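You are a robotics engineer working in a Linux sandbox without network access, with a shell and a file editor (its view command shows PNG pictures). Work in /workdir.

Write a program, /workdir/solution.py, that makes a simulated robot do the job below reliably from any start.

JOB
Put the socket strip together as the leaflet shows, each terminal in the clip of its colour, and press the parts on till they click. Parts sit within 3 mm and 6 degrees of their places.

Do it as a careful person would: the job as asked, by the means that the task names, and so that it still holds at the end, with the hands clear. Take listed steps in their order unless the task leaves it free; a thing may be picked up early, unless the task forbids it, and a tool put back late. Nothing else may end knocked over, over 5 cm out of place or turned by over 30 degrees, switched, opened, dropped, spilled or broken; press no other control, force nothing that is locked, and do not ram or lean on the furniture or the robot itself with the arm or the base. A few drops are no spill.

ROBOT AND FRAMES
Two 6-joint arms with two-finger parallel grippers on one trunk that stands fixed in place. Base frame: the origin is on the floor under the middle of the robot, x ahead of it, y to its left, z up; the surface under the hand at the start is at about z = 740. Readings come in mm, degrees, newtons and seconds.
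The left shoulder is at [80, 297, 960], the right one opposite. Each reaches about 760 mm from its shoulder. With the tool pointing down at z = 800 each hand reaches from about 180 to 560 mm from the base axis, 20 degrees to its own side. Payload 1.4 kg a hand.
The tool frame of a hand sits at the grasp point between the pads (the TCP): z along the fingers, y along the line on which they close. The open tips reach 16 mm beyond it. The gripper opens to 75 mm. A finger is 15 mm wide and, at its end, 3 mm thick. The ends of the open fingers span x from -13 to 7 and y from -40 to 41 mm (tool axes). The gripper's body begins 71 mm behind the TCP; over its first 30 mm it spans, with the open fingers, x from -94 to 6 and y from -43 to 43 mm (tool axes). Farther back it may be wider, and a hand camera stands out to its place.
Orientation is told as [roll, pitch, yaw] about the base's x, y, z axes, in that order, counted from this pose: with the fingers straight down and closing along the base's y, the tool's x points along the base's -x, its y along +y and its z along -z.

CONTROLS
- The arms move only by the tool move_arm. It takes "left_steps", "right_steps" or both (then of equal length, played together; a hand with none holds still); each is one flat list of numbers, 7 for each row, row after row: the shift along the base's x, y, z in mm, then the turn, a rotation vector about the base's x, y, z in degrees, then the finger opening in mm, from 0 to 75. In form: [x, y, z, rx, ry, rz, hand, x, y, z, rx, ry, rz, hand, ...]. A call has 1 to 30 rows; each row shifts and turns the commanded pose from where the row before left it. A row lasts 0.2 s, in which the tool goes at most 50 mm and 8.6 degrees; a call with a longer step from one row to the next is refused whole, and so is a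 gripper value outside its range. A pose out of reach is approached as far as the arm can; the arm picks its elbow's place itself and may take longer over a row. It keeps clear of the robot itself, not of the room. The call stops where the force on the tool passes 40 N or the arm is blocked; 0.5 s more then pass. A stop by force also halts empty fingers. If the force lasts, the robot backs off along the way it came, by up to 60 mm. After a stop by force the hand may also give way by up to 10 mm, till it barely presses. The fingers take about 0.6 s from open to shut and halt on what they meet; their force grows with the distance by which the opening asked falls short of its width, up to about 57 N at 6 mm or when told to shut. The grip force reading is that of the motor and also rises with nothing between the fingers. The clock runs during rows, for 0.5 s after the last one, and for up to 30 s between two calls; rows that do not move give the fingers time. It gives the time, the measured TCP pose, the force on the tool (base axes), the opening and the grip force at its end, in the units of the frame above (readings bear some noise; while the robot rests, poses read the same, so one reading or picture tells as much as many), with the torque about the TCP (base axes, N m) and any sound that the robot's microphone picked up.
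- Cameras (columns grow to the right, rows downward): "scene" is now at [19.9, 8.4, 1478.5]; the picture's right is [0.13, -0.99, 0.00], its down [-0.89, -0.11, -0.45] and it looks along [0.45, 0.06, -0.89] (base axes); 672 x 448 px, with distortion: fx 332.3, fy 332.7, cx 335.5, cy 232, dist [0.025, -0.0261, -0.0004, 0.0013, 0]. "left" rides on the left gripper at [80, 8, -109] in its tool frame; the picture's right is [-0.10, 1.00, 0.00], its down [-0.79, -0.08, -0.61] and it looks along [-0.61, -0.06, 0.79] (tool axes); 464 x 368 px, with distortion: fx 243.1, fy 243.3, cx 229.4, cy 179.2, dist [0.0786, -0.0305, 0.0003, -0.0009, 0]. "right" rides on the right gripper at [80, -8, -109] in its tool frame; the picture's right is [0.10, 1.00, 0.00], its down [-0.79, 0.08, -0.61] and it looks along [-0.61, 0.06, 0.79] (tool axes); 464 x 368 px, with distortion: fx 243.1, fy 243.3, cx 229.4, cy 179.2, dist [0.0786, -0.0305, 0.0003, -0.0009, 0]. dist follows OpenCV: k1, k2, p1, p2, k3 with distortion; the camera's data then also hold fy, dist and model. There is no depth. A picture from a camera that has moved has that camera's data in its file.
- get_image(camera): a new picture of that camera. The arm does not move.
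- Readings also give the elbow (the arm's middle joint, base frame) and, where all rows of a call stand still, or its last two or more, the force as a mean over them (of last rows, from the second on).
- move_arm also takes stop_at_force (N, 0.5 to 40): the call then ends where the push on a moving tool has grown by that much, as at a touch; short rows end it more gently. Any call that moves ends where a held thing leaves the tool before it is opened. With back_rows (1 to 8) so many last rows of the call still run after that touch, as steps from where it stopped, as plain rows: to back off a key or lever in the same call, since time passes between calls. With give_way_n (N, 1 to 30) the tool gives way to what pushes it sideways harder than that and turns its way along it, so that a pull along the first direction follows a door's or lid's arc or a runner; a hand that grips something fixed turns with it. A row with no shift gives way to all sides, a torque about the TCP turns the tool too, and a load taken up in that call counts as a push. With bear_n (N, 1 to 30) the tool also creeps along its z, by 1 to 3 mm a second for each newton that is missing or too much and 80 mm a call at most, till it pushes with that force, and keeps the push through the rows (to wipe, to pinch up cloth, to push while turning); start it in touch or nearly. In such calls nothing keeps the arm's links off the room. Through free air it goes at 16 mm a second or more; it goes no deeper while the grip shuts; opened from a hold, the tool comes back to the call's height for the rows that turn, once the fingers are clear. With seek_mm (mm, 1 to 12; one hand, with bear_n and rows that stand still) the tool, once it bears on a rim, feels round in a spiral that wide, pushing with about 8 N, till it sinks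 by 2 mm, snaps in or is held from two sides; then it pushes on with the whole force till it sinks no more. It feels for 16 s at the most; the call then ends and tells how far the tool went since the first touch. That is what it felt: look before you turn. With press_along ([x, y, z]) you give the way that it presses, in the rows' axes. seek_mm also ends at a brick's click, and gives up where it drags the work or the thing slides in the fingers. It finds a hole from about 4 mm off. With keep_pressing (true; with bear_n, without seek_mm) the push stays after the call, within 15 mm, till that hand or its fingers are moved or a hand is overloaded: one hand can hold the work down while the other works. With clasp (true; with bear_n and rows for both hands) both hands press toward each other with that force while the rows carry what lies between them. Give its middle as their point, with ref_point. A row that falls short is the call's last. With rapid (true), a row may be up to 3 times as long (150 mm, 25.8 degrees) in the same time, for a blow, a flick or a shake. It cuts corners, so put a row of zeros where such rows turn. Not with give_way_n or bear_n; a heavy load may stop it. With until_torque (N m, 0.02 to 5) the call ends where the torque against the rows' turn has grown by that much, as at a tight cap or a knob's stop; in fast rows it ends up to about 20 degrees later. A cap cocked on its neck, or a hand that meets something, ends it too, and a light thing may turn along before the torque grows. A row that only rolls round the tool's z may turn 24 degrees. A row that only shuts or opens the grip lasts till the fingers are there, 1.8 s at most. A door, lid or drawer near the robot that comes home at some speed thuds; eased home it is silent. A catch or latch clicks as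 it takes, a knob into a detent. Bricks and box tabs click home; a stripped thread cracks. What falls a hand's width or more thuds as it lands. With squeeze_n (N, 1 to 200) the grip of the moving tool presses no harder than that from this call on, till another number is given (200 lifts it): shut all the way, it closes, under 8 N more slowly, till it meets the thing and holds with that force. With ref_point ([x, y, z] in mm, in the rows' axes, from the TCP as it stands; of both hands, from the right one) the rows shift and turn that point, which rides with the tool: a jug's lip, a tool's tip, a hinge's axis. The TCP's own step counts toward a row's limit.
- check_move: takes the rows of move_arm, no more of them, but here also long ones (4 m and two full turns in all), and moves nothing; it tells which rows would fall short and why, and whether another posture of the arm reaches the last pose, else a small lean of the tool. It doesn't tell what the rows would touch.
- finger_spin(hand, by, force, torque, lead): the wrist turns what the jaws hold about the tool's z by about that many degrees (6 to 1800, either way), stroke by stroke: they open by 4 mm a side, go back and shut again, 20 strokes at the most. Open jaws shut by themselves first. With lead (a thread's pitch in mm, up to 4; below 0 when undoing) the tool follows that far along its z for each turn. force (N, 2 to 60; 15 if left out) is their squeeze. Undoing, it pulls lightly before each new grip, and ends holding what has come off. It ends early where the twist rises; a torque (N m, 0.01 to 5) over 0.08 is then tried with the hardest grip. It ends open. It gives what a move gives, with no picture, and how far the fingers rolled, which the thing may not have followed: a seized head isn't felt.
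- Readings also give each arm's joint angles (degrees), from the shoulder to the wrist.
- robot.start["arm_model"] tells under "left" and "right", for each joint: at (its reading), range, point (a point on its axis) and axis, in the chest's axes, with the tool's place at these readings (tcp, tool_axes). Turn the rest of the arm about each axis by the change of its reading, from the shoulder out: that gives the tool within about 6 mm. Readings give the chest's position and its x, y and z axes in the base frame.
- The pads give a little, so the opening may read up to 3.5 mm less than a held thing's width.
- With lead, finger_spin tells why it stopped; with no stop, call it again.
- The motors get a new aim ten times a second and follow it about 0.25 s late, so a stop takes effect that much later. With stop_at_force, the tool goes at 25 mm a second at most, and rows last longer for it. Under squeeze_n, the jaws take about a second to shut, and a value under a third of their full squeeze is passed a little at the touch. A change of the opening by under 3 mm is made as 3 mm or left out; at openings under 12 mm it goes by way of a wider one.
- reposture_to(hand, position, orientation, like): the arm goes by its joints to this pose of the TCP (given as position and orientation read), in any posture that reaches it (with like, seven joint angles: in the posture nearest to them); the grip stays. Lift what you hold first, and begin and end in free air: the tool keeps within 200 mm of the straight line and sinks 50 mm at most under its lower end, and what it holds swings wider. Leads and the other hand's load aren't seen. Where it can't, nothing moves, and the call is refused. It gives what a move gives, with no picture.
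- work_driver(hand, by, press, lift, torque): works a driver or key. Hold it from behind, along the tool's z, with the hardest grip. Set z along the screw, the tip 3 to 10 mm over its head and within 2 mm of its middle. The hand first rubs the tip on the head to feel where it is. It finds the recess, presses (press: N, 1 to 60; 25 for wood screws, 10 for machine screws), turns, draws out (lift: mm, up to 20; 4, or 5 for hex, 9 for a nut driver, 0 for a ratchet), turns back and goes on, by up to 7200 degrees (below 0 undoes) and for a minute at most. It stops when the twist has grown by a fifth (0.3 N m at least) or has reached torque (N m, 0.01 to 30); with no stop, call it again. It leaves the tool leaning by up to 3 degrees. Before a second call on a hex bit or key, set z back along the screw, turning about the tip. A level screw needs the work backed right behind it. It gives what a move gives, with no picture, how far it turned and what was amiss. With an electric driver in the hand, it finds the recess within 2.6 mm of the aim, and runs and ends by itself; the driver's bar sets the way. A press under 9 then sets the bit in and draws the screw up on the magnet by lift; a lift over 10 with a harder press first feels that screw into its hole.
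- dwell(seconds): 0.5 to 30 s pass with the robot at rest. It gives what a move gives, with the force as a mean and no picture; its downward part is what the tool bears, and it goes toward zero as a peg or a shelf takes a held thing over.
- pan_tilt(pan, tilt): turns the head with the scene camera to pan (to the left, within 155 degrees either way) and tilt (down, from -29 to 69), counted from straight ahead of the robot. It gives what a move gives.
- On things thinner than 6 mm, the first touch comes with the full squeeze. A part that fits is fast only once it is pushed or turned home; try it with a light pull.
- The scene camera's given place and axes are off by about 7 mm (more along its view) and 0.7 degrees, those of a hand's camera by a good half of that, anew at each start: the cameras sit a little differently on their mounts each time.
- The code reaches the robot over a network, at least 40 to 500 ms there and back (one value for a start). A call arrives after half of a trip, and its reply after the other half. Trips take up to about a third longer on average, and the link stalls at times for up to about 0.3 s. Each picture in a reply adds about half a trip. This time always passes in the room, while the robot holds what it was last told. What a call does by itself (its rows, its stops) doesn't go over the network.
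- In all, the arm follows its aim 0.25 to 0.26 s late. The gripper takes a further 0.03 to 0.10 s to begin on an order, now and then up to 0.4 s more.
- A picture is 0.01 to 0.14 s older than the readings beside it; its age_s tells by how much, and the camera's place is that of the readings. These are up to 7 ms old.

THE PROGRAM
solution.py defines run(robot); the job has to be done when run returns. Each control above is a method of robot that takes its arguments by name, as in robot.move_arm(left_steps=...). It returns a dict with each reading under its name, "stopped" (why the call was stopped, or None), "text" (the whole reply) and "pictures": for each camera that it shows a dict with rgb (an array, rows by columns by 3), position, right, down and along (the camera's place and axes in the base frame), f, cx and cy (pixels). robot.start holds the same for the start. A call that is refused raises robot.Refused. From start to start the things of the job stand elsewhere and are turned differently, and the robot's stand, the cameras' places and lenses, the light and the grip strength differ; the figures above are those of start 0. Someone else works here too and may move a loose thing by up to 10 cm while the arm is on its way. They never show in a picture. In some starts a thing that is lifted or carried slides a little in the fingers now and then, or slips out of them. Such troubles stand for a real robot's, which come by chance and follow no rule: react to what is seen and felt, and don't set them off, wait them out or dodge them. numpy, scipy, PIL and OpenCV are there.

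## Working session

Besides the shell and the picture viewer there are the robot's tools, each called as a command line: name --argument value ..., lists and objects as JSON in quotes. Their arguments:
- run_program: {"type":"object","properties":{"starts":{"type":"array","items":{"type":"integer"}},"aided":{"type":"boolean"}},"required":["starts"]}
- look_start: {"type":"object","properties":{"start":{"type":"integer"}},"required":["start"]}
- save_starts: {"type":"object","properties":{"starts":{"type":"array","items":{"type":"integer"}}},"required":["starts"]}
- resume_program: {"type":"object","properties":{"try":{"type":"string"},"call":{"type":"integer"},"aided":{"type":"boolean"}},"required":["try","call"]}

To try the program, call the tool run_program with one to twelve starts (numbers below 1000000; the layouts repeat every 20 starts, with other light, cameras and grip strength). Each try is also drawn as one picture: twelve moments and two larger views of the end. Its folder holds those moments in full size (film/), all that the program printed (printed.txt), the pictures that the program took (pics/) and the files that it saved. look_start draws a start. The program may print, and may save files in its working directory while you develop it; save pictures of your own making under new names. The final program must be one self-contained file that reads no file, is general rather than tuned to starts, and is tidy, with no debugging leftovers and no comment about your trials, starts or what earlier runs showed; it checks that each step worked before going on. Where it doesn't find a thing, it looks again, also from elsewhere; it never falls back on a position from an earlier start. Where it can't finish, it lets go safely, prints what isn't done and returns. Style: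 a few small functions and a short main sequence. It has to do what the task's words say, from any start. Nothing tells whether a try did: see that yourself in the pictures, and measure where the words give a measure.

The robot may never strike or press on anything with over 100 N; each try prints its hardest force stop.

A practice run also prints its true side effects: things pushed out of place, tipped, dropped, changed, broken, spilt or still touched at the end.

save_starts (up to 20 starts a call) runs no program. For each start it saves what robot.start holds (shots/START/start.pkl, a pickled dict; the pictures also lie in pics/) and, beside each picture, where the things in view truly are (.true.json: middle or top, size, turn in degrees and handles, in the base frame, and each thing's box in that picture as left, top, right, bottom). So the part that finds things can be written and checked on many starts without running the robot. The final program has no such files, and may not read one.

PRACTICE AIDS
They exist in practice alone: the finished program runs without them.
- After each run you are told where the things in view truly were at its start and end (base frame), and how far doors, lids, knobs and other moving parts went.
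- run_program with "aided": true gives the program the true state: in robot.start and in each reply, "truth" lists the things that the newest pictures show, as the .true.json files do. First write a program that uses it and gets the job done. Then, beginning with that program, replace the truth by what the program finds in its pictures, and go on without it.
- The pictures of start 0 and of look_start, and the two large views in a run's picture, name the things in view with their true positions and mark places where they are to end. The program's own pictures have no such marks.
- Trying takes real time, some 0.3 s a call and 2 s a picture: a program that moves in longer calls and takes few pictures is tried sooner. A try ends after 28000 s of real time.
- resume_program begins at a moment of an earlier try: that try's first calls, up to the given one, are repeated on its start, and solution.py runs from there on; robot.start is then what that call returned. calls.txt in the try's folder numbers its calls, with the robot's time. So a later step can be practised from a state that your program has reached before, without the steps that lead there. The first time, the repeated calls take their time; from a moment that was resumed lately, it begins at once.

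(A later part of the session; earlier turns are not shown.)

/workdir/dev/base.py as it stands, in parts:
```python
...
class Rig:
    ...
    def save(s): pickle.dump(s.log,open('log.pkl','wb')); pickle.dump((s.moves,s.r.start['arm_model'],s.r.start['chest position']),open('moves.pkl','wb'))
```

run_program --starts '[1010,1011,1012,1013,1014,1015,1016,1017,1018,1019,1020,1021]'

```text
start 1010: the program ran to its end; ended at 1104 s after 550 calls; force stops 0; side effects: none; picture: runs/055_start1010/film.png
truly, at the start (base frame, mm): socket housing middle [432.0, 169.0, 759.0], turned -79.0 degrees; cable grommet middle [379.0, 483.0, 756.0], turned -88.0 degrees; cable grommet middle [382.0, 393.0, 756.0], turned -88.0 degrees; brown terminal middle [313.0, 366.0, 752.0], turned -88.0 degrees; green terminal middle [309.0, 506.0, 752.0], turned -88.0 degrees; blue terminal middle [311.0, 436.0, 752.0], turned -88.0 degrees; carrier frame middle [486.0, 441.0, 751.0], turned -88.0 degrees; socket module middle [385.0, -64.0, 759.0], turned -93.0 degrees; socket module middle [376.0, -223.0, 759.0], turned -93.0 degrees; switch module middle [381.0, -144.0, 757.0], turned -93.0 degrees; switch rocker middle [303.0, -99.0, 750.0], turned -93.0 degrees; switch rocker middle [298.0, -179.0, 750.0], turned -93.0 degrees; cover frame middle [475.0, -149.0, 750.0], turned -93.0 degrees; green module tray middle [400.0, -145.0, 746.0], turned -93.0 degrees; green terminal tray middle [411.0, 439.0, 746.0], turned -88.0 degrees
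truly, at the end (base frame, mm): socket housing middle [389.0, 84.0, 759.0], turned -98.0 degrees; cable grommet middle [376.0, -9.0, 766.0], turned -98.0 degrees; carrier frame middle [389.0, 84.0, 779.0], turned -98.0 degrees; socket module middle [397.0, 138.0, 785.0], turned -98.0 degrees; socket module middle [382.0, 31.0, 785.0], turned -98.0 degrees; switch module middle [389.0, 84.0, 784.0], turned -98.0 degrees; switch rocker middle [391.0, 96.0, 797.0], turned -99.0 degrees; switch rocker middle [388.0, 72.0, 797.0], turned -99.0 degrees; cover frame middle [389.0, 84.0, 792.0], turned -99.0 degrees; green terminal tray middle [411.0, 439.0, 746.0], turned -88.0 degrees; spray rose middle [540.0, -455.0, 754.0], turned -90.0 degrees; swirl ring middle [540.0, -530.0, 754.0], turned -90.0 degrees; new cartridge middle [535.0, -610.0, 764.0], turned -90.0 degrees; white parts tray middle [600.0, -530.0, 746.0], turned -90.0 degrees; green module tray middle [401.0, -148.0, 746.0], turned -93.0 degrees
the socket strip is together

start 1011: the program ran to its end; ended at 819 s after 510 calls; force stops 0; side effects: none; picture: runs/055_start1011/film.png
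truly, at the start (base frame, mm): socket housing middle [528.0, 155.0, 759.0], turned -99.0 degrees; cable grommet middle [498.0, 475.0, 756.0], turned -76.0 degrees; cable grommet middle [519.0, 387.0, 756.0], turned -76.0 degrees; brown terminal middle [458.0, 346.0, 752.0], turned -76.0 degrees; green terminal middle [424.0, 482.0, 752.0], turned -76.0 degrees; blue terminal middle [441.0, 414.0, 752.0], turned -76.0 degrees; carrier frame middle [611.0, 456.0, 751.0], turned -76.0 degrees; socket module middle [540.0, -28.0, 759.0], turned -89.0 degrees; socket module middle [543.0, -187.0, 759.0], turned -89.0 degrees; switch module middle [542.0, -107.0, 757.0], turned -89.0 degrees; switch rocker middle [461.0, -69.0, 750.0], turned -89.0 degrees; switch rocker middle [463.0, -149.0, 750.0], turned -89.0 degrees; cover frame middle [616.0, -97.0, 750.0], turned -88.0 degrees; green terminal tray middle [538.0, 438.0, 746.0], turned -76.0 degrees; spray rose middle [690.0, -455.0, 754.0], turned -90.0 degrees
truly, at the end (base frame, mm): socket housing middle [436.0, 119.0, 759.0], turned -91.0 degrees; cable grommet middle [434.0, 25.0, 766.0], turned -91.0 degrees; carrier frame middle [436.0, 119.0, 779.0], turned -91.0 degrees; socket module middle [437.0, 173.0, 785.0], turned -91.0 degrees; socket module middle [435.0, 65.0, 785.0], turned -91.0 degrees; switch rocker middle [436.0, 131.0, 797.0], turned -90.0 degrees; switch rocker middle [436.0, 107.0, 797.0], turned -91.0 degrees; cover frame middle [436.0, 119.0, 792.0], turned 89.0 degrees; green terminal tray middle [538.0, 438.0, 746.0], turned -76.0 degrees
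the socket strip is together

start 1012: the program ran to its end; ended at 982 s after 518 calls; force stops 0; side effects: none; picture: runs/055_start1012/film.png
truly, at the start (base frame, mm): socket housing middle [471.0, 168.0, 759.0], turned -122.0 degrees; cable grommet middle [457.0, 508.0, 756.0], turned -99.0 degrees; cable grommet middle [443.0, 419.0, 756.0], turned -99.0 degrees; brown terminal middle [370.0, 405.0, 752.0], turned -99.0 degrees; green terminal middle [391.0, 543.0, 752.0], turned -99.0 degrees; blue terminal middle [381.0, 474.0, 752.0], turned -99.0 degrees; carrier frame middle [554.0, 448.0, 751.0], turned -99.0 degrees; socket module middle [476.0, -28.0, 759.0], turned -100.0 degrees; socket module middle [447.0, -185.0, 759.0], turned -100.0 degrees; switch module middle [461.0, -107.0, 757.0], turned -100.0 degrees; switch rocker middle [390.0, -53.0, 750.0], turned -100.0 degrees; switch rocker middle [375.0, -131.0, 750.0], turned -100.0 degrees; cover frame middle [555.0, -124.0, 750.0], turned -100.0 degrees; green terminal tray middle [479.0, 459.0, 746.0], turned -99.0 degrees; green module tray middle [481.0, -110.0, 746.0], turned -100.0 degrees; spray rose middle [640.0, -455.0, 754.0], turned -90.0 degrees
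truly, at the end (base frame, mm): socket housing middle [375.0, 158.0, 759.0], turned -88.0 degrees; cable grommet middle [379.0, 64.0, 766.0], turned -88.0 degrees; carrier frame middle [375.0, 158.0, 779.0], turned 93.0 degrees; socket module middle [372.0, 212.0, 785.0], turned -88.0 degrees; socket module middle [377.0, 104.0, 785.0], turned -88.0 degrees; switch rocker middle [374.0, 170.0, 797.0], turned -88.0 degrees; switch rocker middle [375.0, 146.0, 797.0], turned -89.0 degrees; cover frame middle [375.0, 158.0, 792.0], turned -88.0 degrees; green terminal tray middle [479.0, 459.0, 746.0], turned -99.0 degrees; spray rose middle [640.0, -455.0, 754.0], turned -90.0 degrees
the socket strip is together

start 1013: the program ran to its end; ended at 944 s after 549 calls; force stops 0; side effects: none; picture: runs/055_start1013/film.png
truly, at the start (base frame, mm): socket housing middle [366.0, 173.0, 759.0], turned -127.0 degrees; cable grommet middle [378.0, 517.0, 756.0], turned -89.0 degrees; cable grommet middle [379.0, 427.0, 756.0], turned -89.0 degrees; brown terminal middle [310.0, 401.0, 752.0], turned -89.0 degrees; green terminal middle [307.0, 541.0, 752.0], turned -89.0 degrees; blue terminal middle [309.0, 471.0, 752.0], turned -89.0 degrees; carrier frame middle [484.0, 473.0, 751.0], turned -89.0 degrees; socket module middle [391.0, -68.0, 759.0], turned -89.0 degrees; socket module middle [394.0, -228.0, 759.0], turned -89.0 degrees; switch module middle [393.0, -148.0, 757.0], turned -89.0 degrees; switch rocker middle [312.0, -110.0, 750.0], turned -89.0 degrees; switch rocker middle [313.0, -190.0, 750.0], turned -89.0 degrees; cover frame middle [488.0, -147.0, 750.0], turned -89.0 degrees; green terminal tray middle [409.0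, 472.0, 746.0], turned -89.0 degrees; green module tray middle [413.0, -148.0, 746.0], turned -89.0 degrees; socket leaflet middle [680.0, 160.0, 873.0], turned -90.0 degrees
truly, at the end (base frame, mm): socket housing middle [363.0, 87.0, 759.0], turned -89.0 degrees; cable grommet middle [366.0, -7.0, 766.0], turned -89.0 degrees; carrier frame middle [363.0, 87.0, 779.0], turned 91.0 degrees; socket module middle [362.0, 141.0, 785.0], turned -89.0 degrees; socket module middle [364.0, 33.0, 785.0], turned -89.0 degrees; switch module middle [363.0, 87.0, 784.0], turned -89.0 degrees; switch rocker middle [363.0, 99.0, 797.0], turned -89.0 degrees; switch rocker middle [364.0, 75.0, 797.0], turned -90.0 degrees; cover frame middle [363.0, 87.0, 792.0], turned -89.0 degrees; green terminal tray middle [409.0, 472.0, 746.0], turned -89.0 degrees; spray rose middle [540.0, -455.0, 754.0], turned -90.0 degrees; swirl ring middle [540.0, -530.0, 754.0], turned -90.0 degrees; new cartridge middle [535.0, -610.0, 764.0], turned -90.0 degrees; green module tray middle [413.0, -149.0, 746.0], turned -89.0 degrees; white parts tray middle [600.0, -530.0, 746.0], turned -90.0 degrees
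the socket strip is together

start 1014: the program ran to its end; ended at 625 s after 395 calls; force stops 0; side effects: none; picture: runs/055_start1014/film.png
truly, at the start (base frame, mm): socket housing middle [360.0, 55.0, 759.0], turned -93.0 degrees; cable grommet middle [381.0, 377.0, 756.0], turned -89.0 degrees; cable grommet middle [383.0, 287.0, 756.0], turned -89.0 degrees; brown terminal middle [314.0, 261.0, 752.0], turned -89.0 degrees; green terminal middle [311.0, 401.0, 752.0], turned -89.0 degrees; blue terminal middle [312.0, 331.0, 752.0], turned -89.0 degrees; carrier frame middle [487.0, 334.0, 751.0], turned -89.0 degrees; socket module middle [362.0, -115.0, 759.0], turned -92.0 degrees; socket module middle [356.0, -274.0, 759.0], turned -92.0 degrees; switch module middle [359.0, -194.0, 757.0], turned -92.0 degrees; switch rocker middle [281.0, -151.0, 750.0], turned -92.0 degrees; switch rocker middle [278.0, -231.0, 750.0], turned -92.0 degrees; cover frame middle [454.0, -198.0, 750.0], turned -92.0 degrees; green module tray middle [379.0, -195.0, 746.0], turned -92.0 degrees; green terminal tray middle [412.0, 333.0, 746.0], turned -89.0 degrees; socket leaflet middle [680.0, 60.0, 873.0], turned -90.0 degrees
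truly, at the end (base frame, mm): socket housing middle [383.0, 46.0, 759.0], turned -92.0 degrees; cable grommet middle [380.0, -48.0, 766.0], turned -92.0 degrees; brown terminal middle [385.0, 96.0, 753.0], turned -92.0 degrees; green terminal middle [383.0, 46.0, 753.0], turned -92.0 degrees; blue terminal middle [381.0, -4.0, 753.0], turned -93.0 degrees; carrier frame middle [383.0, 46.0, 779.0], turned -92.0 degrees; socket module middle [385.0, 100.0, 785.0], turned -91.0 degrees; socket module middle [381.0, -8.0, 785.0], turned -92.0 degrees; switch module middle [383.0, 46.0, 784.0], turned -92.0 degrees; switch rocker middle [383.0, 58.0, 797.0], turned -92.0 degrees; switch rocker middle [382.0, 34.0, 797.0], turned -93.0 degrees; cover frame middle [383.0, 46.0, 792.0], turned -92.0 degrees; green terminal tray middle [412.0, 333.0, 746.0], turned -89.0 degrees; spray rose middle [540.0, -555.0, 754.0], turned -90.0 degrees; green module tray middle [379.0, -195.0, 746.0], turned -92.0 degrees; swirl ring middle [540.0, -630.0, 754.0], turned -90.0 degrees
the socket strip is together

start 1015: the program ran to its end; ended at 672 s after 434 calls; force stops 0; side effects: none; picture: runs/055_start1015/film.png
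truly, at the start (base frame, mm): socket housing middle [472.0, 41.0, 759.0], turned -61.0 degrees; cable grommet middle [447.0, 388.0, 756.0], turned -88.0 degrees; cable grommet middle [450.0, 298.0, 756.0], turned -88.0 degrees; brown terminal middle [382.0, 270.0, 752.0], turned -88.0 degrees; green terminal middle [376.0, 410.0, 752.0], turned -88.0 degrees; blue terminal middle [379.0, 340.0, 752.0], turned -88.0 degrees; carrier frame middle [562.0, 340.0, 751.0], turned 79.0 degrees; socket module middle [457.0, -148.0, 759.0], turned -87.0 degrees; socket module middle [466.0, -308.0, 759.0], turned -87.0 degrees; switch module middle [462.0, -228.0, 757.0], turned -87.0 degrees; switch rocker middle [380.0, -192.0, 750.0], turned -87.0 degrees; switch rocker middle [384.0, -272.0, 750.0], turned -87.0 degrees; cover frame middle [556.0, -223.0, 750.0], turned -87.0 degrees; green module tray middle [482.0, -227.0, 746.0], turned -87.0 degrees; green terminal tray middle [479.0, 345.0, 746.0], turned -88.0 degrees
truly, at the end (base frame, mm): socket housing middle [398.0, 11.0, 759.0], turned -90.0 degrees; cable grommet middle [399.0, -83.0, 766.0], turned -90.0 degrees; brown terminal middle [398.0, 61.0, 753.0], turned -89.0 degrees; green terminal middle [398.0, 11.0, 753.0], turned 90.0 degrees; blue terminal middle [398.0, -39.0, 753.0], turned -91.0 degrees; carrier frame middle [398.0, 11.0, 779.0], turned -90.0 degrees; socket module middle [398.0, 65.0, 785.0], turned -90.0 degrees; socket module middle [398.0, -43.0, 785.0], turned -90.0 degrees; switch module middle [398.0, 11.0, 784.0], turned -90.0 degrees; switch rocker middle [398.0, 23.0, 797.0], turned -90.0 degrees; switch rocker middle [398.0, -1.0, 797.0], turned -90.0 degrees; cover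 frame middle [398.0, 11.0, 792.0], turned -90.0 degrees; green terminal tray middle [479.0, 344.0, 746.0], turned -88.0 degrees; green module tray middle [482.0, -227.0, 746.0], turned -87.0 degrees; spray rose middle [640.0, -555.0, 754.0], turned -90.0 degrees
the socket strip is together

start 1016: the program ran to its end; ended at 694 s after 422 calls; force stops 0; side effects: none; picture: runs/055_start1016/film.png
truly, at the start (base frame, mm): socket housing middle [372.0, 61.0, 759.0], turned -96.0 degrees; cable grommet middle [343.0, 363.0, 756.0], turned -85.0 degrees; cable grommet middle [350.0, 273.0, 756.0], turned -85.0 degrees; brown terminal middle [283.0, 242.0, 752.0], turned -85.0 degrees; green terminal middle [271.0, 382.0, 752.0], turned -85.0 degrees; blue terminal middle [277.0, 312.0, 752.0], turned -85.0 degrees; carrier frame middle [451.0, 327.0, 751.0], turned -85.0 degrees; socket module middle [389.0, -132.0, 759.0], turned -93.0 degrees; socket module middle [380.0, -291.0, 759.0], turned -93.0 degrees; switch module middle [384.0, -211.0, 757.0], turned -93.0 degrees; switch rocker middle [306.0, -167.0, 750.0], turned -93.0 degrees; switch rocker middle [302.0, -247.0, 750.0], turned -93.0 degrees; cover frame middle [479.0, -217.0, 750.0], turned -93.0 degrees; green terminal tray middle [376.0, 321.0, 746.0], turned -85.0 degrees; green module tray middle [404.0, -212.0, 746.0], turned -93.0 degrees; socket leaflet middle [680.0, 46.0, 873.0], turned -90.0 degrees
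truly, at the end (base frame, mm): socket housing middle [392.0, 47.0, 759.0], turned -95.0 degrees; cable grommet middle [383.0, -46.0, 766.0], turned -95.0 degrees; brown terminal middle [396.0, 97.0, 753.0], turned -95.0 degrees; green terminal middle [392.0, 47.0, 753.0], turned -96.0 degrees; blue terminal middle [387.0, -3.0, 753.0], turned -96.0 degrees; carrier frame middle [392.0, 47.0, 779.0], turned -95.0 degrees; socket module middle [397.0, 101.0, 785.0], turned -95.0 degrees; socket module middle [387.0, -7.0, 785.0], turned -96.0 degrees; switch module middle [392.0, 47.0, 784.0], turned -95.0 degrees; switch rocker middle [393.0, 59.0, 797.0], turned -95.0 degrees; switch rocker middle [390.0, 35.0, 797.0], turned -97.0 degrees; cover frame middle [392.0, 47.0, 792.0], turned -96.0 degrees; green terminal tray middle [376.0, 321.0, 746.0], turned -85.0 degrees; spray rose middle [540.0, -555.0, 754.0], turned -90.0 degrees; green module tray middle [404.0, -212.0, 746.0], turned -93.0 degrees; swirl ring middle [540.0, -630.0, 754.0], turned -90.0 degrees
the socket strip is together

start 1017: the program ran to its end; ended at 961 s after 465 calls; force stops 0; side effects: none; picture: runs/055_start1017/film.png
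truly, at the start (base frame, mm): socket housing middle [412.0, 53.0, 759.0], turned -74.0 degrees; cable grommet middle [402.0, 392.0, 756.0], turned -100.0 degrees; cable grommet middle [387.0, 303.0, 756.0], turned -100.0 degrees; brown terminal middle [314.0, 290.0, 752.0], turned -100.0 degrees; green terminal middle [338.0, 428.0, 752.0], turned -100.0 degrees; blue terminal middle [326.0, 359.0, 752.0], turned -100.0 degrees; carrier frame middle [498.0, 330.0, 751.0], turned -100.0 degrees; socket module middle [437.0, -133.0, 759.0], turned -95.0 degrees; socket module middle [422.0, -293.0, 759.0], turned -95.0 degrees; switch module middle [429.0, -213.0, 757.0], turned -95.0 degrees; switch rocker middle [353.0, -166.0, 750.0], turned -95.0 degrees; switch rocker middle [346.0, -245.0, 750.0], turned -95.0 degrees; cover frame middle [524.0, -222.0, 750.0], turned -95.0 degrees; green terminal tray middle [424.0, 342.0, 746.0], turned -100.0 degrees; green module tray middle [449.0, -215.0, 746.0], turned -95.0 degrees; socket leaflet middle [730.0, 163.0, 873.0], turned -92.0 degrees
truly, at the end (base frame, mm): socket housing middle [340.0, 46.0, 759.0], turned -89.0 degrees; cable grommet middle [341.0, -48.0, 766.0], turned -89.0 degrees; brown terminal middle [339.0, 96.0, 753.0], turned -88.0 degrees; green terminal middle [340.0, 46.0, 753.0], turned 90.0 degrees; blue terminal middle [340.0, -4.0, 753.0], turned 90.0 degrees; carrier frame middle [340.0, 46.0, 779.0], turned -89.0 degrees; socket module middle [339.0, 100.0, 785.0], turned -89.0 degrees; socket module middle [340.0, -8.0, 785.0], turned -90.0 degrees; switch module middle [340.0, 46.0, 784.0], turned -89.0 degrees; switch rocker middle [339.0, 58.0, 797.0], turned -89.0 degrees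; switch rocker middle [340.0, 34.0, 797.0], turned -89.0 degrees; cover frame middle [340.0, 46.0, 792.0], turned -89.0 degrees; green terminal tray middle [424.0, 342.0, 746.0], turned -100.0 degrees; green module tray middle [449.0, -215.0, 746.0], turned -95.0 degrees; spray rose middle [590.0, -555.0, 754.0], turned -90.0 degrees; swirl ring middle [590.0, -630.0, 754.0], turned -90.0 degrees
carrier: the carrier is not where it was
the socket strip is together

start 1018: the program ran to its end; ended at 726 s after 442 calls; force stops 0; side effects: none; picture: runs/055_start1018/film.png
truly, at the start (base frame, mm): socket housing middle [493.0, 108.0, 759.0], turned -98.0 degrees; cable grommet middle [469.0, 471.0, 756.0], turned -89.0 degrees; cable grommet middle [471.0, 381.0, 756.0], turned -89.0 degrees; brown terminal middle [402.0, 354.0, 752.0], turned -89.0 degrees; green terminal middle [398.0, 494.0, 752.0], turned -89.0 degrees; blue terminal middle [400.0, 424.0, 752.0], turned -89.0 degrees; carrier frame middle [575.0, 429.0, 751.0], turned -89.0 degrees; socket module middle [456.0, -73.0, 759.0], turned -89.0 degrees; socket module middle [457.0, -233.0, 759.0], turned -89.0 degrees; switch module middle [456.0, -153.0, 757.0], turned -89.0 degrees; switch rocker middle [376.0, -114.0, 750.0], turned -89.0 degrees; switch rocker middle [377.0, -194.0, 750.0], turned -89.0 degrees; cover frame middle [551.0, -152.0, 750.0], turned -89.0 degrees; green terminal tray middle [500.0, 427.0, 746.0], turned -89.0 degrees; green module tray middle [476.0, -153.0, 746.0], turned -89.0 degrees; spray rose middle [640.0, -505.0, 754.0], turned -90.0 degrees
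truly, at the end (base frame, mm): socket housing middle [397.0, 81.0, 759.0], turned -89.0 degrees; cable grommet middle [399.0, -13.0, 766.0], turned -89.0 degrees; brown terminal middle [397.0, 131.0, 753.0], turned -88.0 degrees; green terminal middle [397.0, 81.0, 753.0], turned 90.0 degrees; blue terminal middle [398.0, 31.0, 753.0], turned 89.0 degrees; carrier frame middle [397.0, 81.0, 779.0], turned 91.0 degrees; socket module middle [397.0, 135.0, 785.0], turned -89.0 degrees; socket module middle [398.0, 27.0, 785.0], turned -90.0 degrees; switch module middle [397.0, 81.0, 784.0], turned -90.0 degrees; switch rocker middle [397.0, 93.0, 797.0], turned -91.0 degrees; switch rocker middle [397.0, 69.0, 797.0], turned -91.0 degrees; cover frame middle [397.0, 81.0, 792.0], turned -90.0 degrees; green terminal tray middle [500.0, 427.0, 746.0], turned -89.0 degrees; green module tray middle [476.0, -153.0, 746.0], turned -89.0 degrees
the socket strip is together

start 1019: the program ran to its end; ended at 686 s after 422 calls; force stops 0; side effects: none; picture: runs/055_start1019/film.png
truly, at the start (base frame, mm): socket housing middle [436.0, 167.0, 759.0], turned -114.0 degrees; cable grommet middle [396.0, 521.0, 756.0], turned -93.0 degrees; cable grommet middle [391.0, 431.0, 756.0], turned -93.0 degrees; brown terminal middle [319.0, 411.0, 752.0], turned -93.0 degrees; green terminal middle [327.0, 550.0, 752.0], turned -93.0 degrees; blue terminal middle [323.0, 480.0, 752.0], turned -93.0 degrees; carrier frame middle [498.0, 470.0, 751.0], turned -93.0 degrees; socket module middle [415.0, -59.0, 759.0], turned -96.0 degrees; socket module middle [399.0, -218.0, 759.0], turned -96.0 degrees; switch module middle [407.0, -138.0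, 757.0], turned -96.0 degrees; switch rocker middle [332.0, -90.0, 750.0], turned -96.0 degrees; switch rocker middle [323.0, -170.0, 750.0], turned -96.0 degrees; cover frame middle [501.0, -148.0, 750.0], turned -96.0 degrees; green module tray middle [427.0, -140.0, 746.0], turned -96.0 degrees; green terminal tray middle [423.0, 475.0, 746.0], turned -93.0 degrees
truly, at the end (base frame, mm): socket housing middle [376.0, 105.0, 759.0], turned -88.0 degrees; cable grommet middle [379.0, 11.0, 766.0], turned -88.0 degrees; carrier frame middle [376.0, 105.0, 779.0], turned 92.0 degrees; socket module middle [374.0, 159.0, 785.0], turned -89.0 degrees; socket module middle [377.0, 52.0, 785.0], turned -88.0 degrees; switch module middle [376.0, 105.0, 784.0], turned -88.0 degrees; switch rocker middle [375.0, 117.0, 797.0], turned -88.0 degrees; switch rocker middle [376.0, 93.0, 797.0], turned -89.0 degrees; cover frame middle [376.0, 105.0, 792.0], turned -88.0 degrees; green terminal tray middle [423.0, 475.0, 746.0], turned -93.0 degrees; spray rose middle [590.0, -455.0, 754.0], turned -90.0 degrees; swirl ring middle [590.0, -530.0, 754.0], turned -90.0 degrees; new cartridge middle [585.0, -610.0, 764.0], turned -90.0 degrees; green module tray middle [427.0, -140.0, 746.0], turned -96.0 degrees
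the socket strip is together

start 1020: the program ran to its end; ended at 942 s after 506 calls; force stops 0; side effects: none; picture: runs/055_start1020/film.png
truly, at the start (base frame, mm): socket housing middle [400.0, 121.0, 759.0], turned -65.0 degrees; cable grommet middle [358.0, 449.0, 756.0], turned -80.0 degrees; cable grommet middle [374.0, 360.0, 756.0], turned -80.0 degrees; brown terminal middle [309.0, 323.0, 752.0], turned -80.0 degrees; green terminal middle [285.0, 461.0, 752.0], turned -80.0 degrees; blue terminal middle [297.0, 392.0, 752.0], turned -80.0 degrees; carrier frame middle [469.0, 423.0, 751.0], turned -80.0 degrees; socket module middle [376.0, -86.0, 759.0], turned -93.0 degrees; socket module middle [367.0, -245.0, 759.0], turned -93.0 degrees; switch module middle [371.0, -166.0, 757.0], turned -93.0 degrees; switch rocker middle [294.0, -121.0, 750.0], turned -93.0 degrees; switch rocker middle [289.0, -201.0, 750.0], turned -93.0 degrees; cover frame middle [466.0, -171.0, 750.0], turned -93.0 degrees; green terminal tray middle [395.0, 410.0, 746.0], turned -80.0 degrees; green module tray middle [391.0, -167.0, 746.0], turned -93.0 degrees; socket leaflet middle [680.0, 110.0, 873.0], turned -90.0 degrees
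truly, at the end (base frame, mm): socket housing middle [354.0, 65.0, 759.0], turned -90.0 degrees; cable grommet middle [354.0, -29.0, 766.0], turned -90.0 degrees; cable grommet middle [355.0, 159.0, 766.0], turned -90.0 degrees; green terminal middle [354.0, 65.0, 753.0], turned -91.0 degrees; blue terminal middle [354.0, 15.0, 753.0], turned -91.0 degrees; carrier frame middle [354.0, 65.0, 779.0], turned -90.0 degrees; socket module middle [354.0, 119.0, 785.0], turned -90.0 degrees; socket module middle [354.0, 11.0, 785.0], turned -91.0 degrees; switch module middle [354.0, 65.0, 784.0], turned -90.0 degrees; switch rocker middle [354.0, 77.0, 797.0], turned -90.0 degrees; switch rocker middle [354.0, 53.0, 797.0], turned -91.0 degrees; cover frame middle [354.0, 65.0, 792.0], turned -90.0 degrees; green terminal tray middle [395.0, 410.0, 746.0], turned -80.0 degrees; spray rose middle [540.0, -505.0, 754.0], turned -90.0 degrees; swirl ring middle [540.0, -580.0, 754.0], turned -90.0 degrees; green module tray middle [391.0, -167.0, 746.0], turned -93.0 degrees
the socket strip is together

start 1021: the program ran to its end; ended at 977 s after 552 calls; force stops 0; side effects: none; picture: runs/055_start1021/film.png
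truly, at the start (base frame, mm): socket housing middle [427.0, 192.0, 759.0], turned -81.0 degrees; cable grommet middle [402.0, 503.0, 756.0], turned -81.0 degrees; cable grommet middle [416.0, 414.0, 756.0], turned -81.0 degrees; brown terminal middle [351.0, 378.0, 752.0], turned -81.0 degrees; green terminal middle [329.0, 516.0, 752.0], turned -81.0 degrees; blue terminal middle [340.0, 447.0, 752.0], turned -81.0 degrees; carrier frame middle [513.0, 475.0, 751.0], turned -81.0 degrees; socket module middle [414.0, -25.0, 759.0], turned -84.0 degrees; socket module middle [432.0, -184.0, 759.0], turned -84.0 degrees; switch module middle [423.0, -105.0, 757.0], turned -84.0 degrees; switch rocker middle [339.0, -74.0, 750.0], turned -84.0 degrees; switch rocker middle [348.0, -153.0, 750.0], turned -84.0 degrees; cover frame middle [517.0, -94.0, 750.0], turned -84.0 degrees; green terminal tray middle [439.0, 463.0, 746.0], turned -81.0 degrees; green module tray middle [443.0, -102.0, 746.0], turned -84.0 degrees; socket leaflet middle [725.0, 189.0, 873.0], turned -89.0 degrees
truly, at the end (base frame, mm): socket housing middle [386.0, 125.0, 759.0], turned -89.0 degrees; cable grommet middle [389.0, 30.0, 766.0], turned -89.0 degrees; carrier frame middle [386.0, 125.0, 779.0], turned -88.0 degrees; socket module middle [385.0, 178.0, 785.0], turned -89.0 degrees; socket module middle [388.0, 71.0, 785.0], turned -89.0 degrees; switch module middle [386.0, 125.0, 784.0], turned -89.0 degrees; switch rocker middle [386.0, 137.0, 797.0], turned -88.0 degrees; switch rocker middle [386.0, 113.0, 797.0], turned -88.0 degrees; cover frame middle [386.0, 125.0, 792.0], turned -89.0 degrees; green terminal tray middle [439.0, 463.0, 746.0], turned -81.0 degrees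; spray rose middle [590.0, -455.0, 754.0], turned -90.0 degrees; swirl ring middle [590.0, -530.0, 754.0], turned -90.0 degrees; new cartridge middle [585.0, -610.0, 764.0], turned -90.0 degrees
the socket strip is together
```

```bash
cd /workdir && cat dev/vg.py && python dev/vg.py 055_start101{0,1,2,3,4,5} && cp pics/m0.png pics/v055a.png && python dev/vg.py 055_start101{6,7,8,9} 055_start102{0,1} && cp pics/m0.png pics/v055b.png; for d in runs/055_*; do echo $d $(grep -ci snap $d/calls.txt) $(grep -ciE 'thud|pop|crack' $d/calls.txt); done; ls runs/055_start1010; head -5 runs/055_start1010/calls.txt
```

```text
# vg.py run_start... : the hand's pictures after each grommet was let go
import sys,glob,json,re,numpy as np,cv2
from PIL import Image,ImageDraw
tiles=[]
for r in sys.argv[1:]:
    d=glob.glob(f'/workdir/runs/{r}*')[0]
    C=[l.split() for l in open(d+'/calls.txt')];s=''.join('G' if c[3]=='get_image' else 'M' if c[3]=='move_arm' else 'P' for c in C)
    F=[f for f in sorted(glob.glob(d+'/pics/*.png'),key=lambda f:int(f.split('/')[-1].split('_')[0])) if '/000_' not in f]
    N=[i+1 for i,c in enumerate(s) if c=='G'];assert len(N)==len(F),(len(N),len(F))
    g=[]
    for k,(n,f) in enumerate(zip(N,F)):
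        if 'scene' in f or s[n-5:n]!='GMMMG': continue
        j=json.load(open(f[:-4]+'.json'));a=np.array(j['along']);p=np.array(j['position'])
        q=np.array(json.load(open(F[k-1][:-4]+'.json'))['position'])
        if abs(a[1])<0.8*abs(a[0]) and np.hypot(*(p-q)[:2])<25 and p[2]-q[2]>35: g.append((n,f,p))
    print(r,[(n,p.round().astype(int).tolist()) for n,f,p in g])
    for n,f,p in g:
        im=np.array(Image.open(f).convert('RGB')).astype(float)[30:160,10:454]
        im=np.clip(im*(110/np.median(im))**0.7,0,255).astype(np.uint8)
        im=Image.fromarray(im).resize((394,115));ImageDraw.Draw(im).text((2,2),f'{r[-4:]} {n}',fill=(255,255,0));tiles.append(np.array(im))
while len(tiles)%4: tiles.append(tiles[0]*0)
Image.fromarray(np.vstack([np.hstack(tiles[i:i+4]) for i in range(0,len(tiles),4)])).save('/workdir/pics/m0.png')
055_start1010 [(189, [249, 198, 935]), (240, [261, 2, 938])]
055_start1011 [(141, [320, 234, 930]), (170, [316, 47, 932])]
055_start1012 [(148, [264, 262, 930]), (199, [274, 70, 933])]
055_start1013 [(151, [222, 193, 928]), (213, [226, -1, 931])]
055_start1014 [(130, [267, 154, 934]), (159, [260, -30, 933])]
055_start1015 [(150, [275, 111, 930]), (179, [275, -76, 933])]
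055_start1016 [(128, [281, 168, 928]), (157, [263, -20, 930])]
055_start1017 [(128, [297, 120, 932]), (179, [354, -70, 917])]
055_start1018 [(143, [274, 182, 928]), (172, [274, -4, 929])]
055_start1019 [(140, [249, 206, 929]), (175, [256, 17, 934])]
055_start1020 [(157, [225, 165, 928]), (208, [224, -32, 935])]
055_start1021 [(212, [257, 228, 927]), (318, [258, 24, 933])]
runs/055_start1010 0 0
runs/055_start1011 0 0
runs/055_start1012 0 0
runs/055_start1013 0 0
runs/055_start1014 0 0
runs/055_start1015 0 0
runs/055_start1016 0 0
runs/055_start1017 0 0
runs/055_start1018 0 0
runs/055_start1019 0 0
runs/055_start1020 0 0
runs/055_start1021 0 0
calls.txt
film
film.png
pics
printed.txt
solution.py
1 2.5 s move_arm
2 6.7 s move_arm
3 8.2 s pan_tilt
4 8.6 s get_image
5 19.8 s move_arm
```

View /workdir/pics/v055a.png

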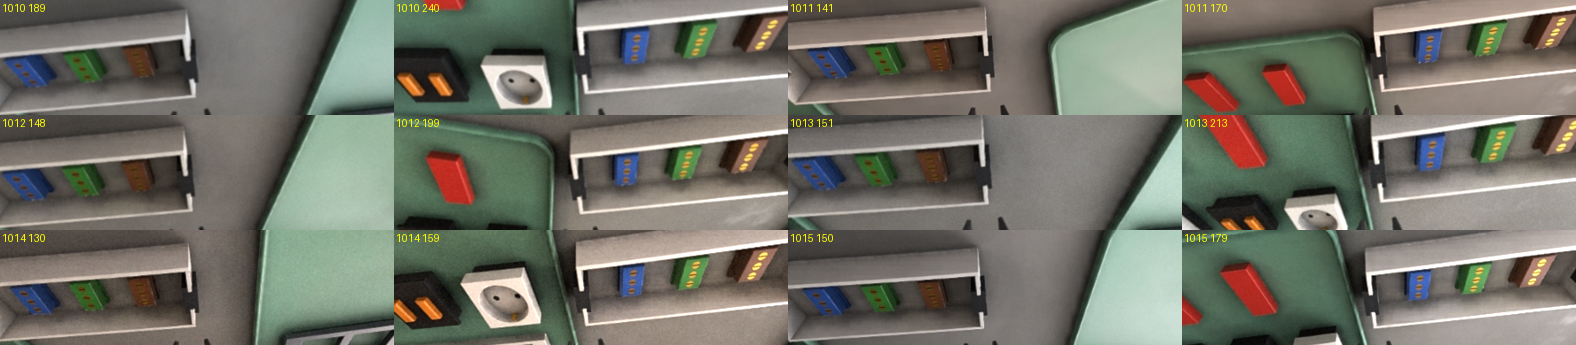

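View /workdir/pics/v055b.png

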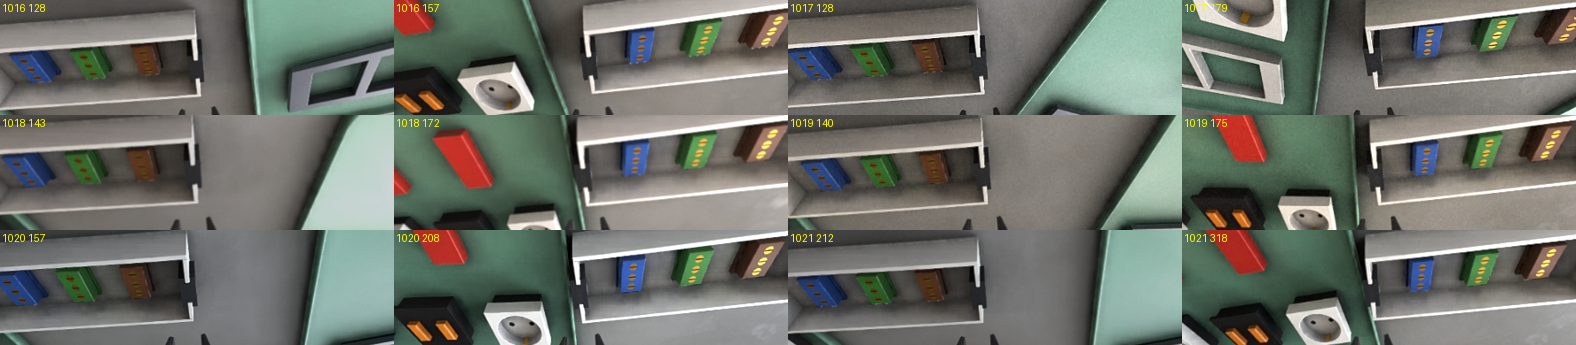

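View /workdir/runs/055_start1017/film.png

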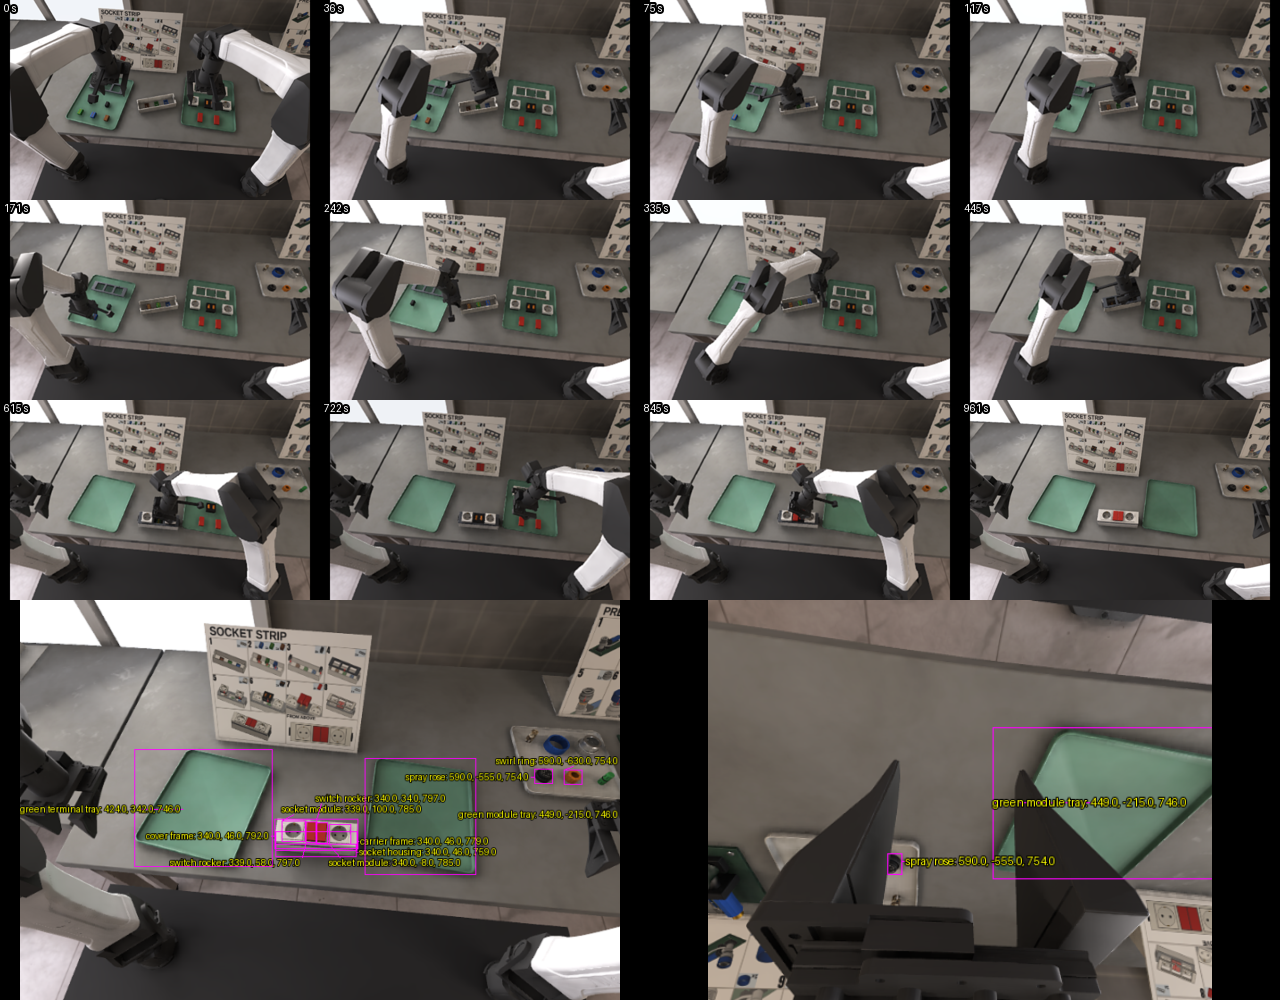

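```bash
cd /workdir && md5sum solution.py runs/055_start1010/solution.py dev/final_055.py; ls runs/055_start1017/film; grep -n pan_tilt runs/055_start1017/calls.txt; ls runs/055_start1017/pics | grep png | sort -n | tr '\n' ' '
python - <<'E'
import glob,numpy as np
from PIL import Image,ImageDraw
T=[]
for d in sorted(glob.glob('/workdir/runs/055_start*')):
    im=Image.open(d+'/film.png').convert('RGB').crop((970,400,1270,600)).resize((390,260))
    ImageDraw.Draw(im).text((320,4),d[-4:],fill=(255,255,0));T.append(np.array(im))
Image.fromarray(np.vstack([np.hstack(T[i:i+4]) for i in range(0,12,4)])).save('/workdir/pics/end055.png')
E
```

```text
4f3b0562f361d6c332be2839bfbbf079  solution.py
4f3b0562f361d6c332be2839bfbbf079  runs/055_start1010/solution.py
4f3b0562f361d6c332be2839bfbbf079  dev/final_055.py
00_0s.png
01_36s.png
02_75s.png
03_117s.png
04_171s.png
05_242s.png
06_335s.png
07_445s.png
08_615s.png
09_722s.png
10_845s.png
11_961s.png
3:3 8.2 s pan_tilt
186:186 400.4 s pan_tilt
000_left.png 000_right.png 000_scene.png 005_scene.png 008_left.png 010_left.png 014_left.png 017_left.png 019_left.png 022_left.png 024_left.png 030_left.png 032_left.png 042_left.png 049_left.png 054_left.png 058_left.png 060_left.png 063_left.png 068_left.png 070_left.png 079_left.png 087_left.png 091_left.png 094_left.png 096_left.png 098_left.png 103_left.png 106_left.png 114_left.png 121_left.png 126_left.png 128_left.png 130_left.png 133_left.png 137_left.png 139_left.png 149_left.png 154_left.png 159_left.png 161_left.png 163_left.png 166_left.png 170_left.png 172_left.png 182_left.png 185_left.png 194_left.png 197_left.png 206_left.png 212_left.png 216_left.png 218_left.png 220_left.png 225_scene.png 227_left.png 229_left.png 231_left.png 236_left.png 238_left.png 246_left.png 253_left.png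 257_left.png 260_left.png 262_left.png 264_left.png 266_left.png 278_right.png 281_right.png 283_right.png 286_right.png 288_right.png 290_right.png 292_right.png 294_right.png 298_right.png 300_right.png 308_right.png 315_right.png 320_right.png 322_right.png 324_right.png 326_right.png 328_right.png 332_right.png 334_right.png 342_right.png 349_right.png 353_right.png 356_right.png 358_right.png 360_right.png 362_right.png 366_right.png 368_right.png 376_right.png 381_right.png 393_right.png 396_right.png 398_right.png 400_right.png 404_right.png 406_right.png 413_right.png 420_right.png 424_right.png 426_right.png 428_right.png 430_right.png 434_right.png 436_right.png 444_right.png 447_right.png 454_right.png 457_right.png 465_right.png 471_right.png 475_right.png 477_right.png 479_right.png 481_right.png 486_right.png 488_right.png 495_right.png 498_right.png 505_right.png 513_right.png 517_right.png 
```

View /workdir/pics/end055.png

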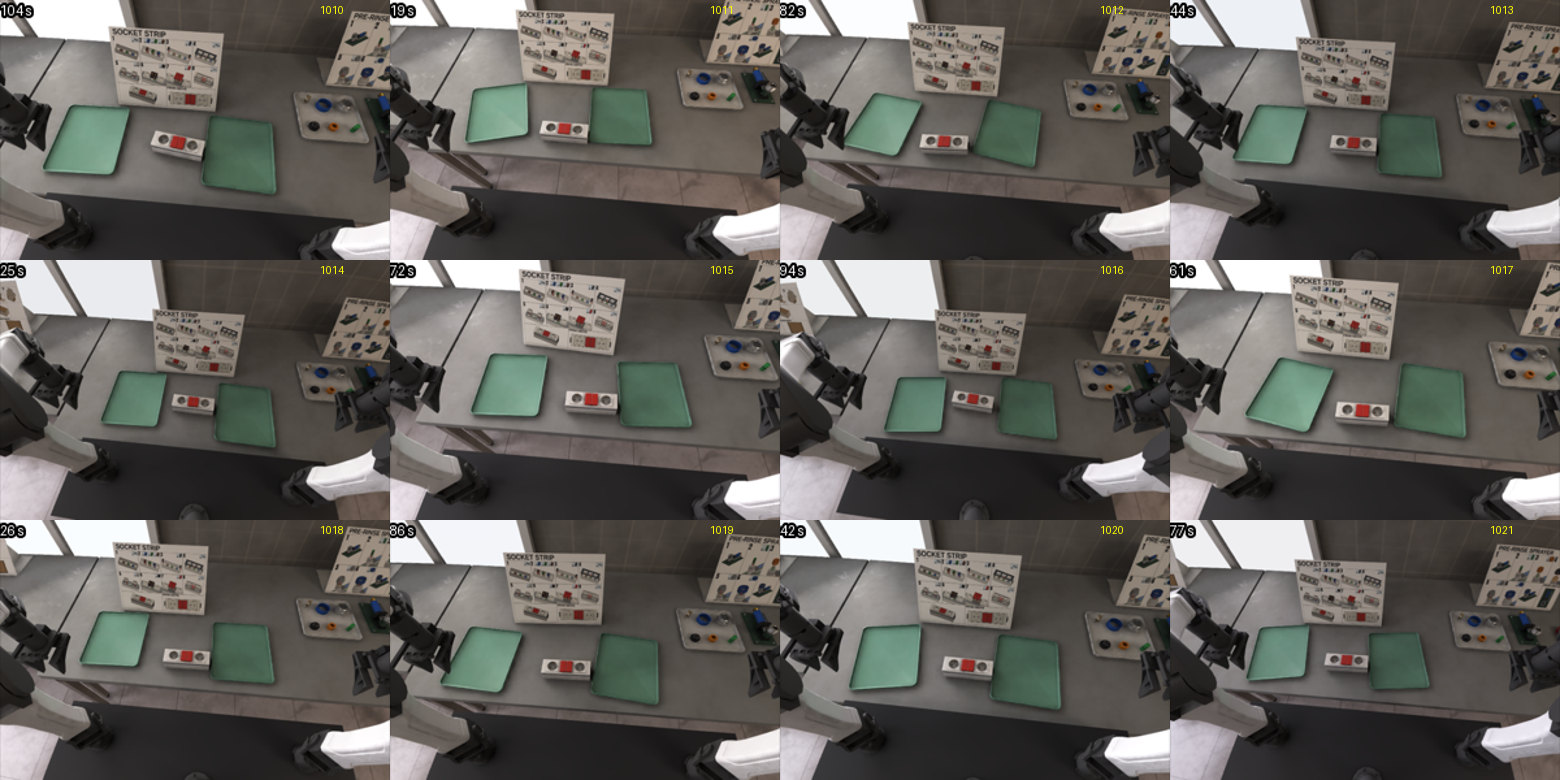

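```bash
cd /workdir && python - <<'E'
import numpy as np
from PIL import Image,ImageDraw
d='/workdir/runs/055_start1017/pics/'
T=[]
for n in ['005_scene','218_left','220_left','225_scene']:
    im=Image.open(d+n+'.png').convert('RGB')
    if 'scene' in n: im=im.crop((80,120,400,330))
    im=im.resize((560,400));ImageDraw.Draw(im).text((4,4),n,fill=(255,255,0));T.append(np.array(im))
Image.fromarray(np.vstack([np.hstack(T[:2]),np.hstack(T[2:])])).save('/workdir/pics/r1017.png')
E
```

```text
(no output)
```

View /workdir/pics/r1017.png

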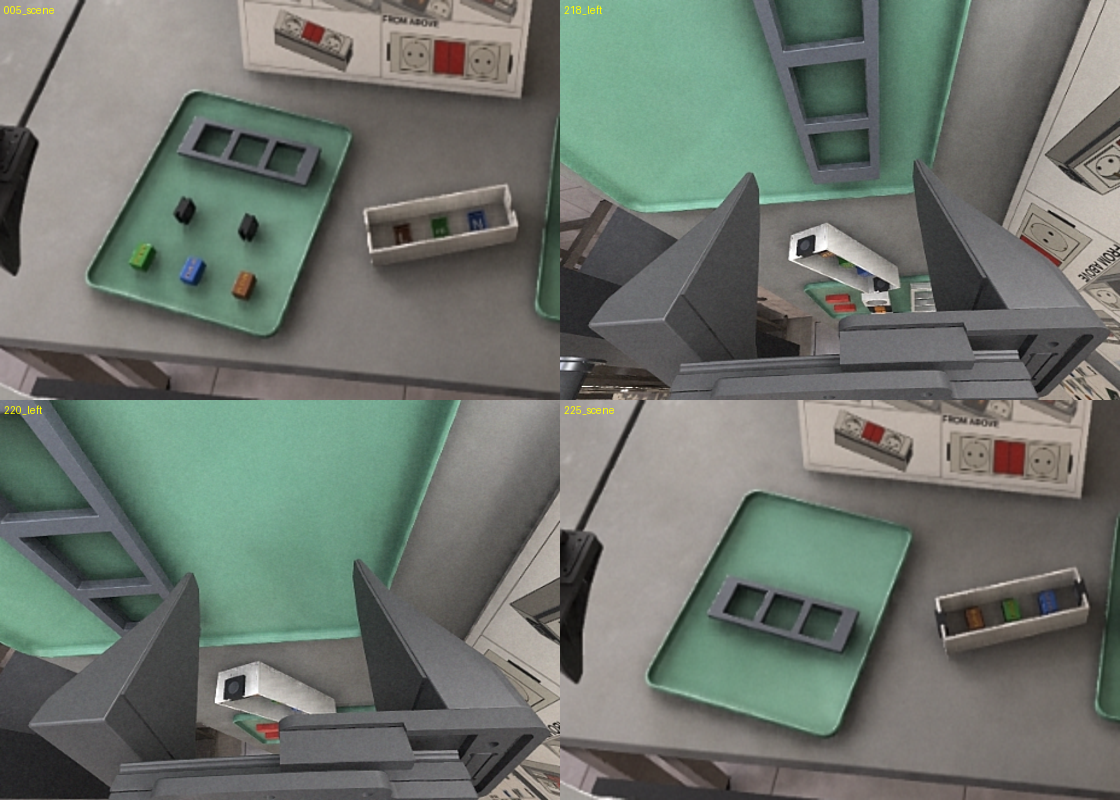

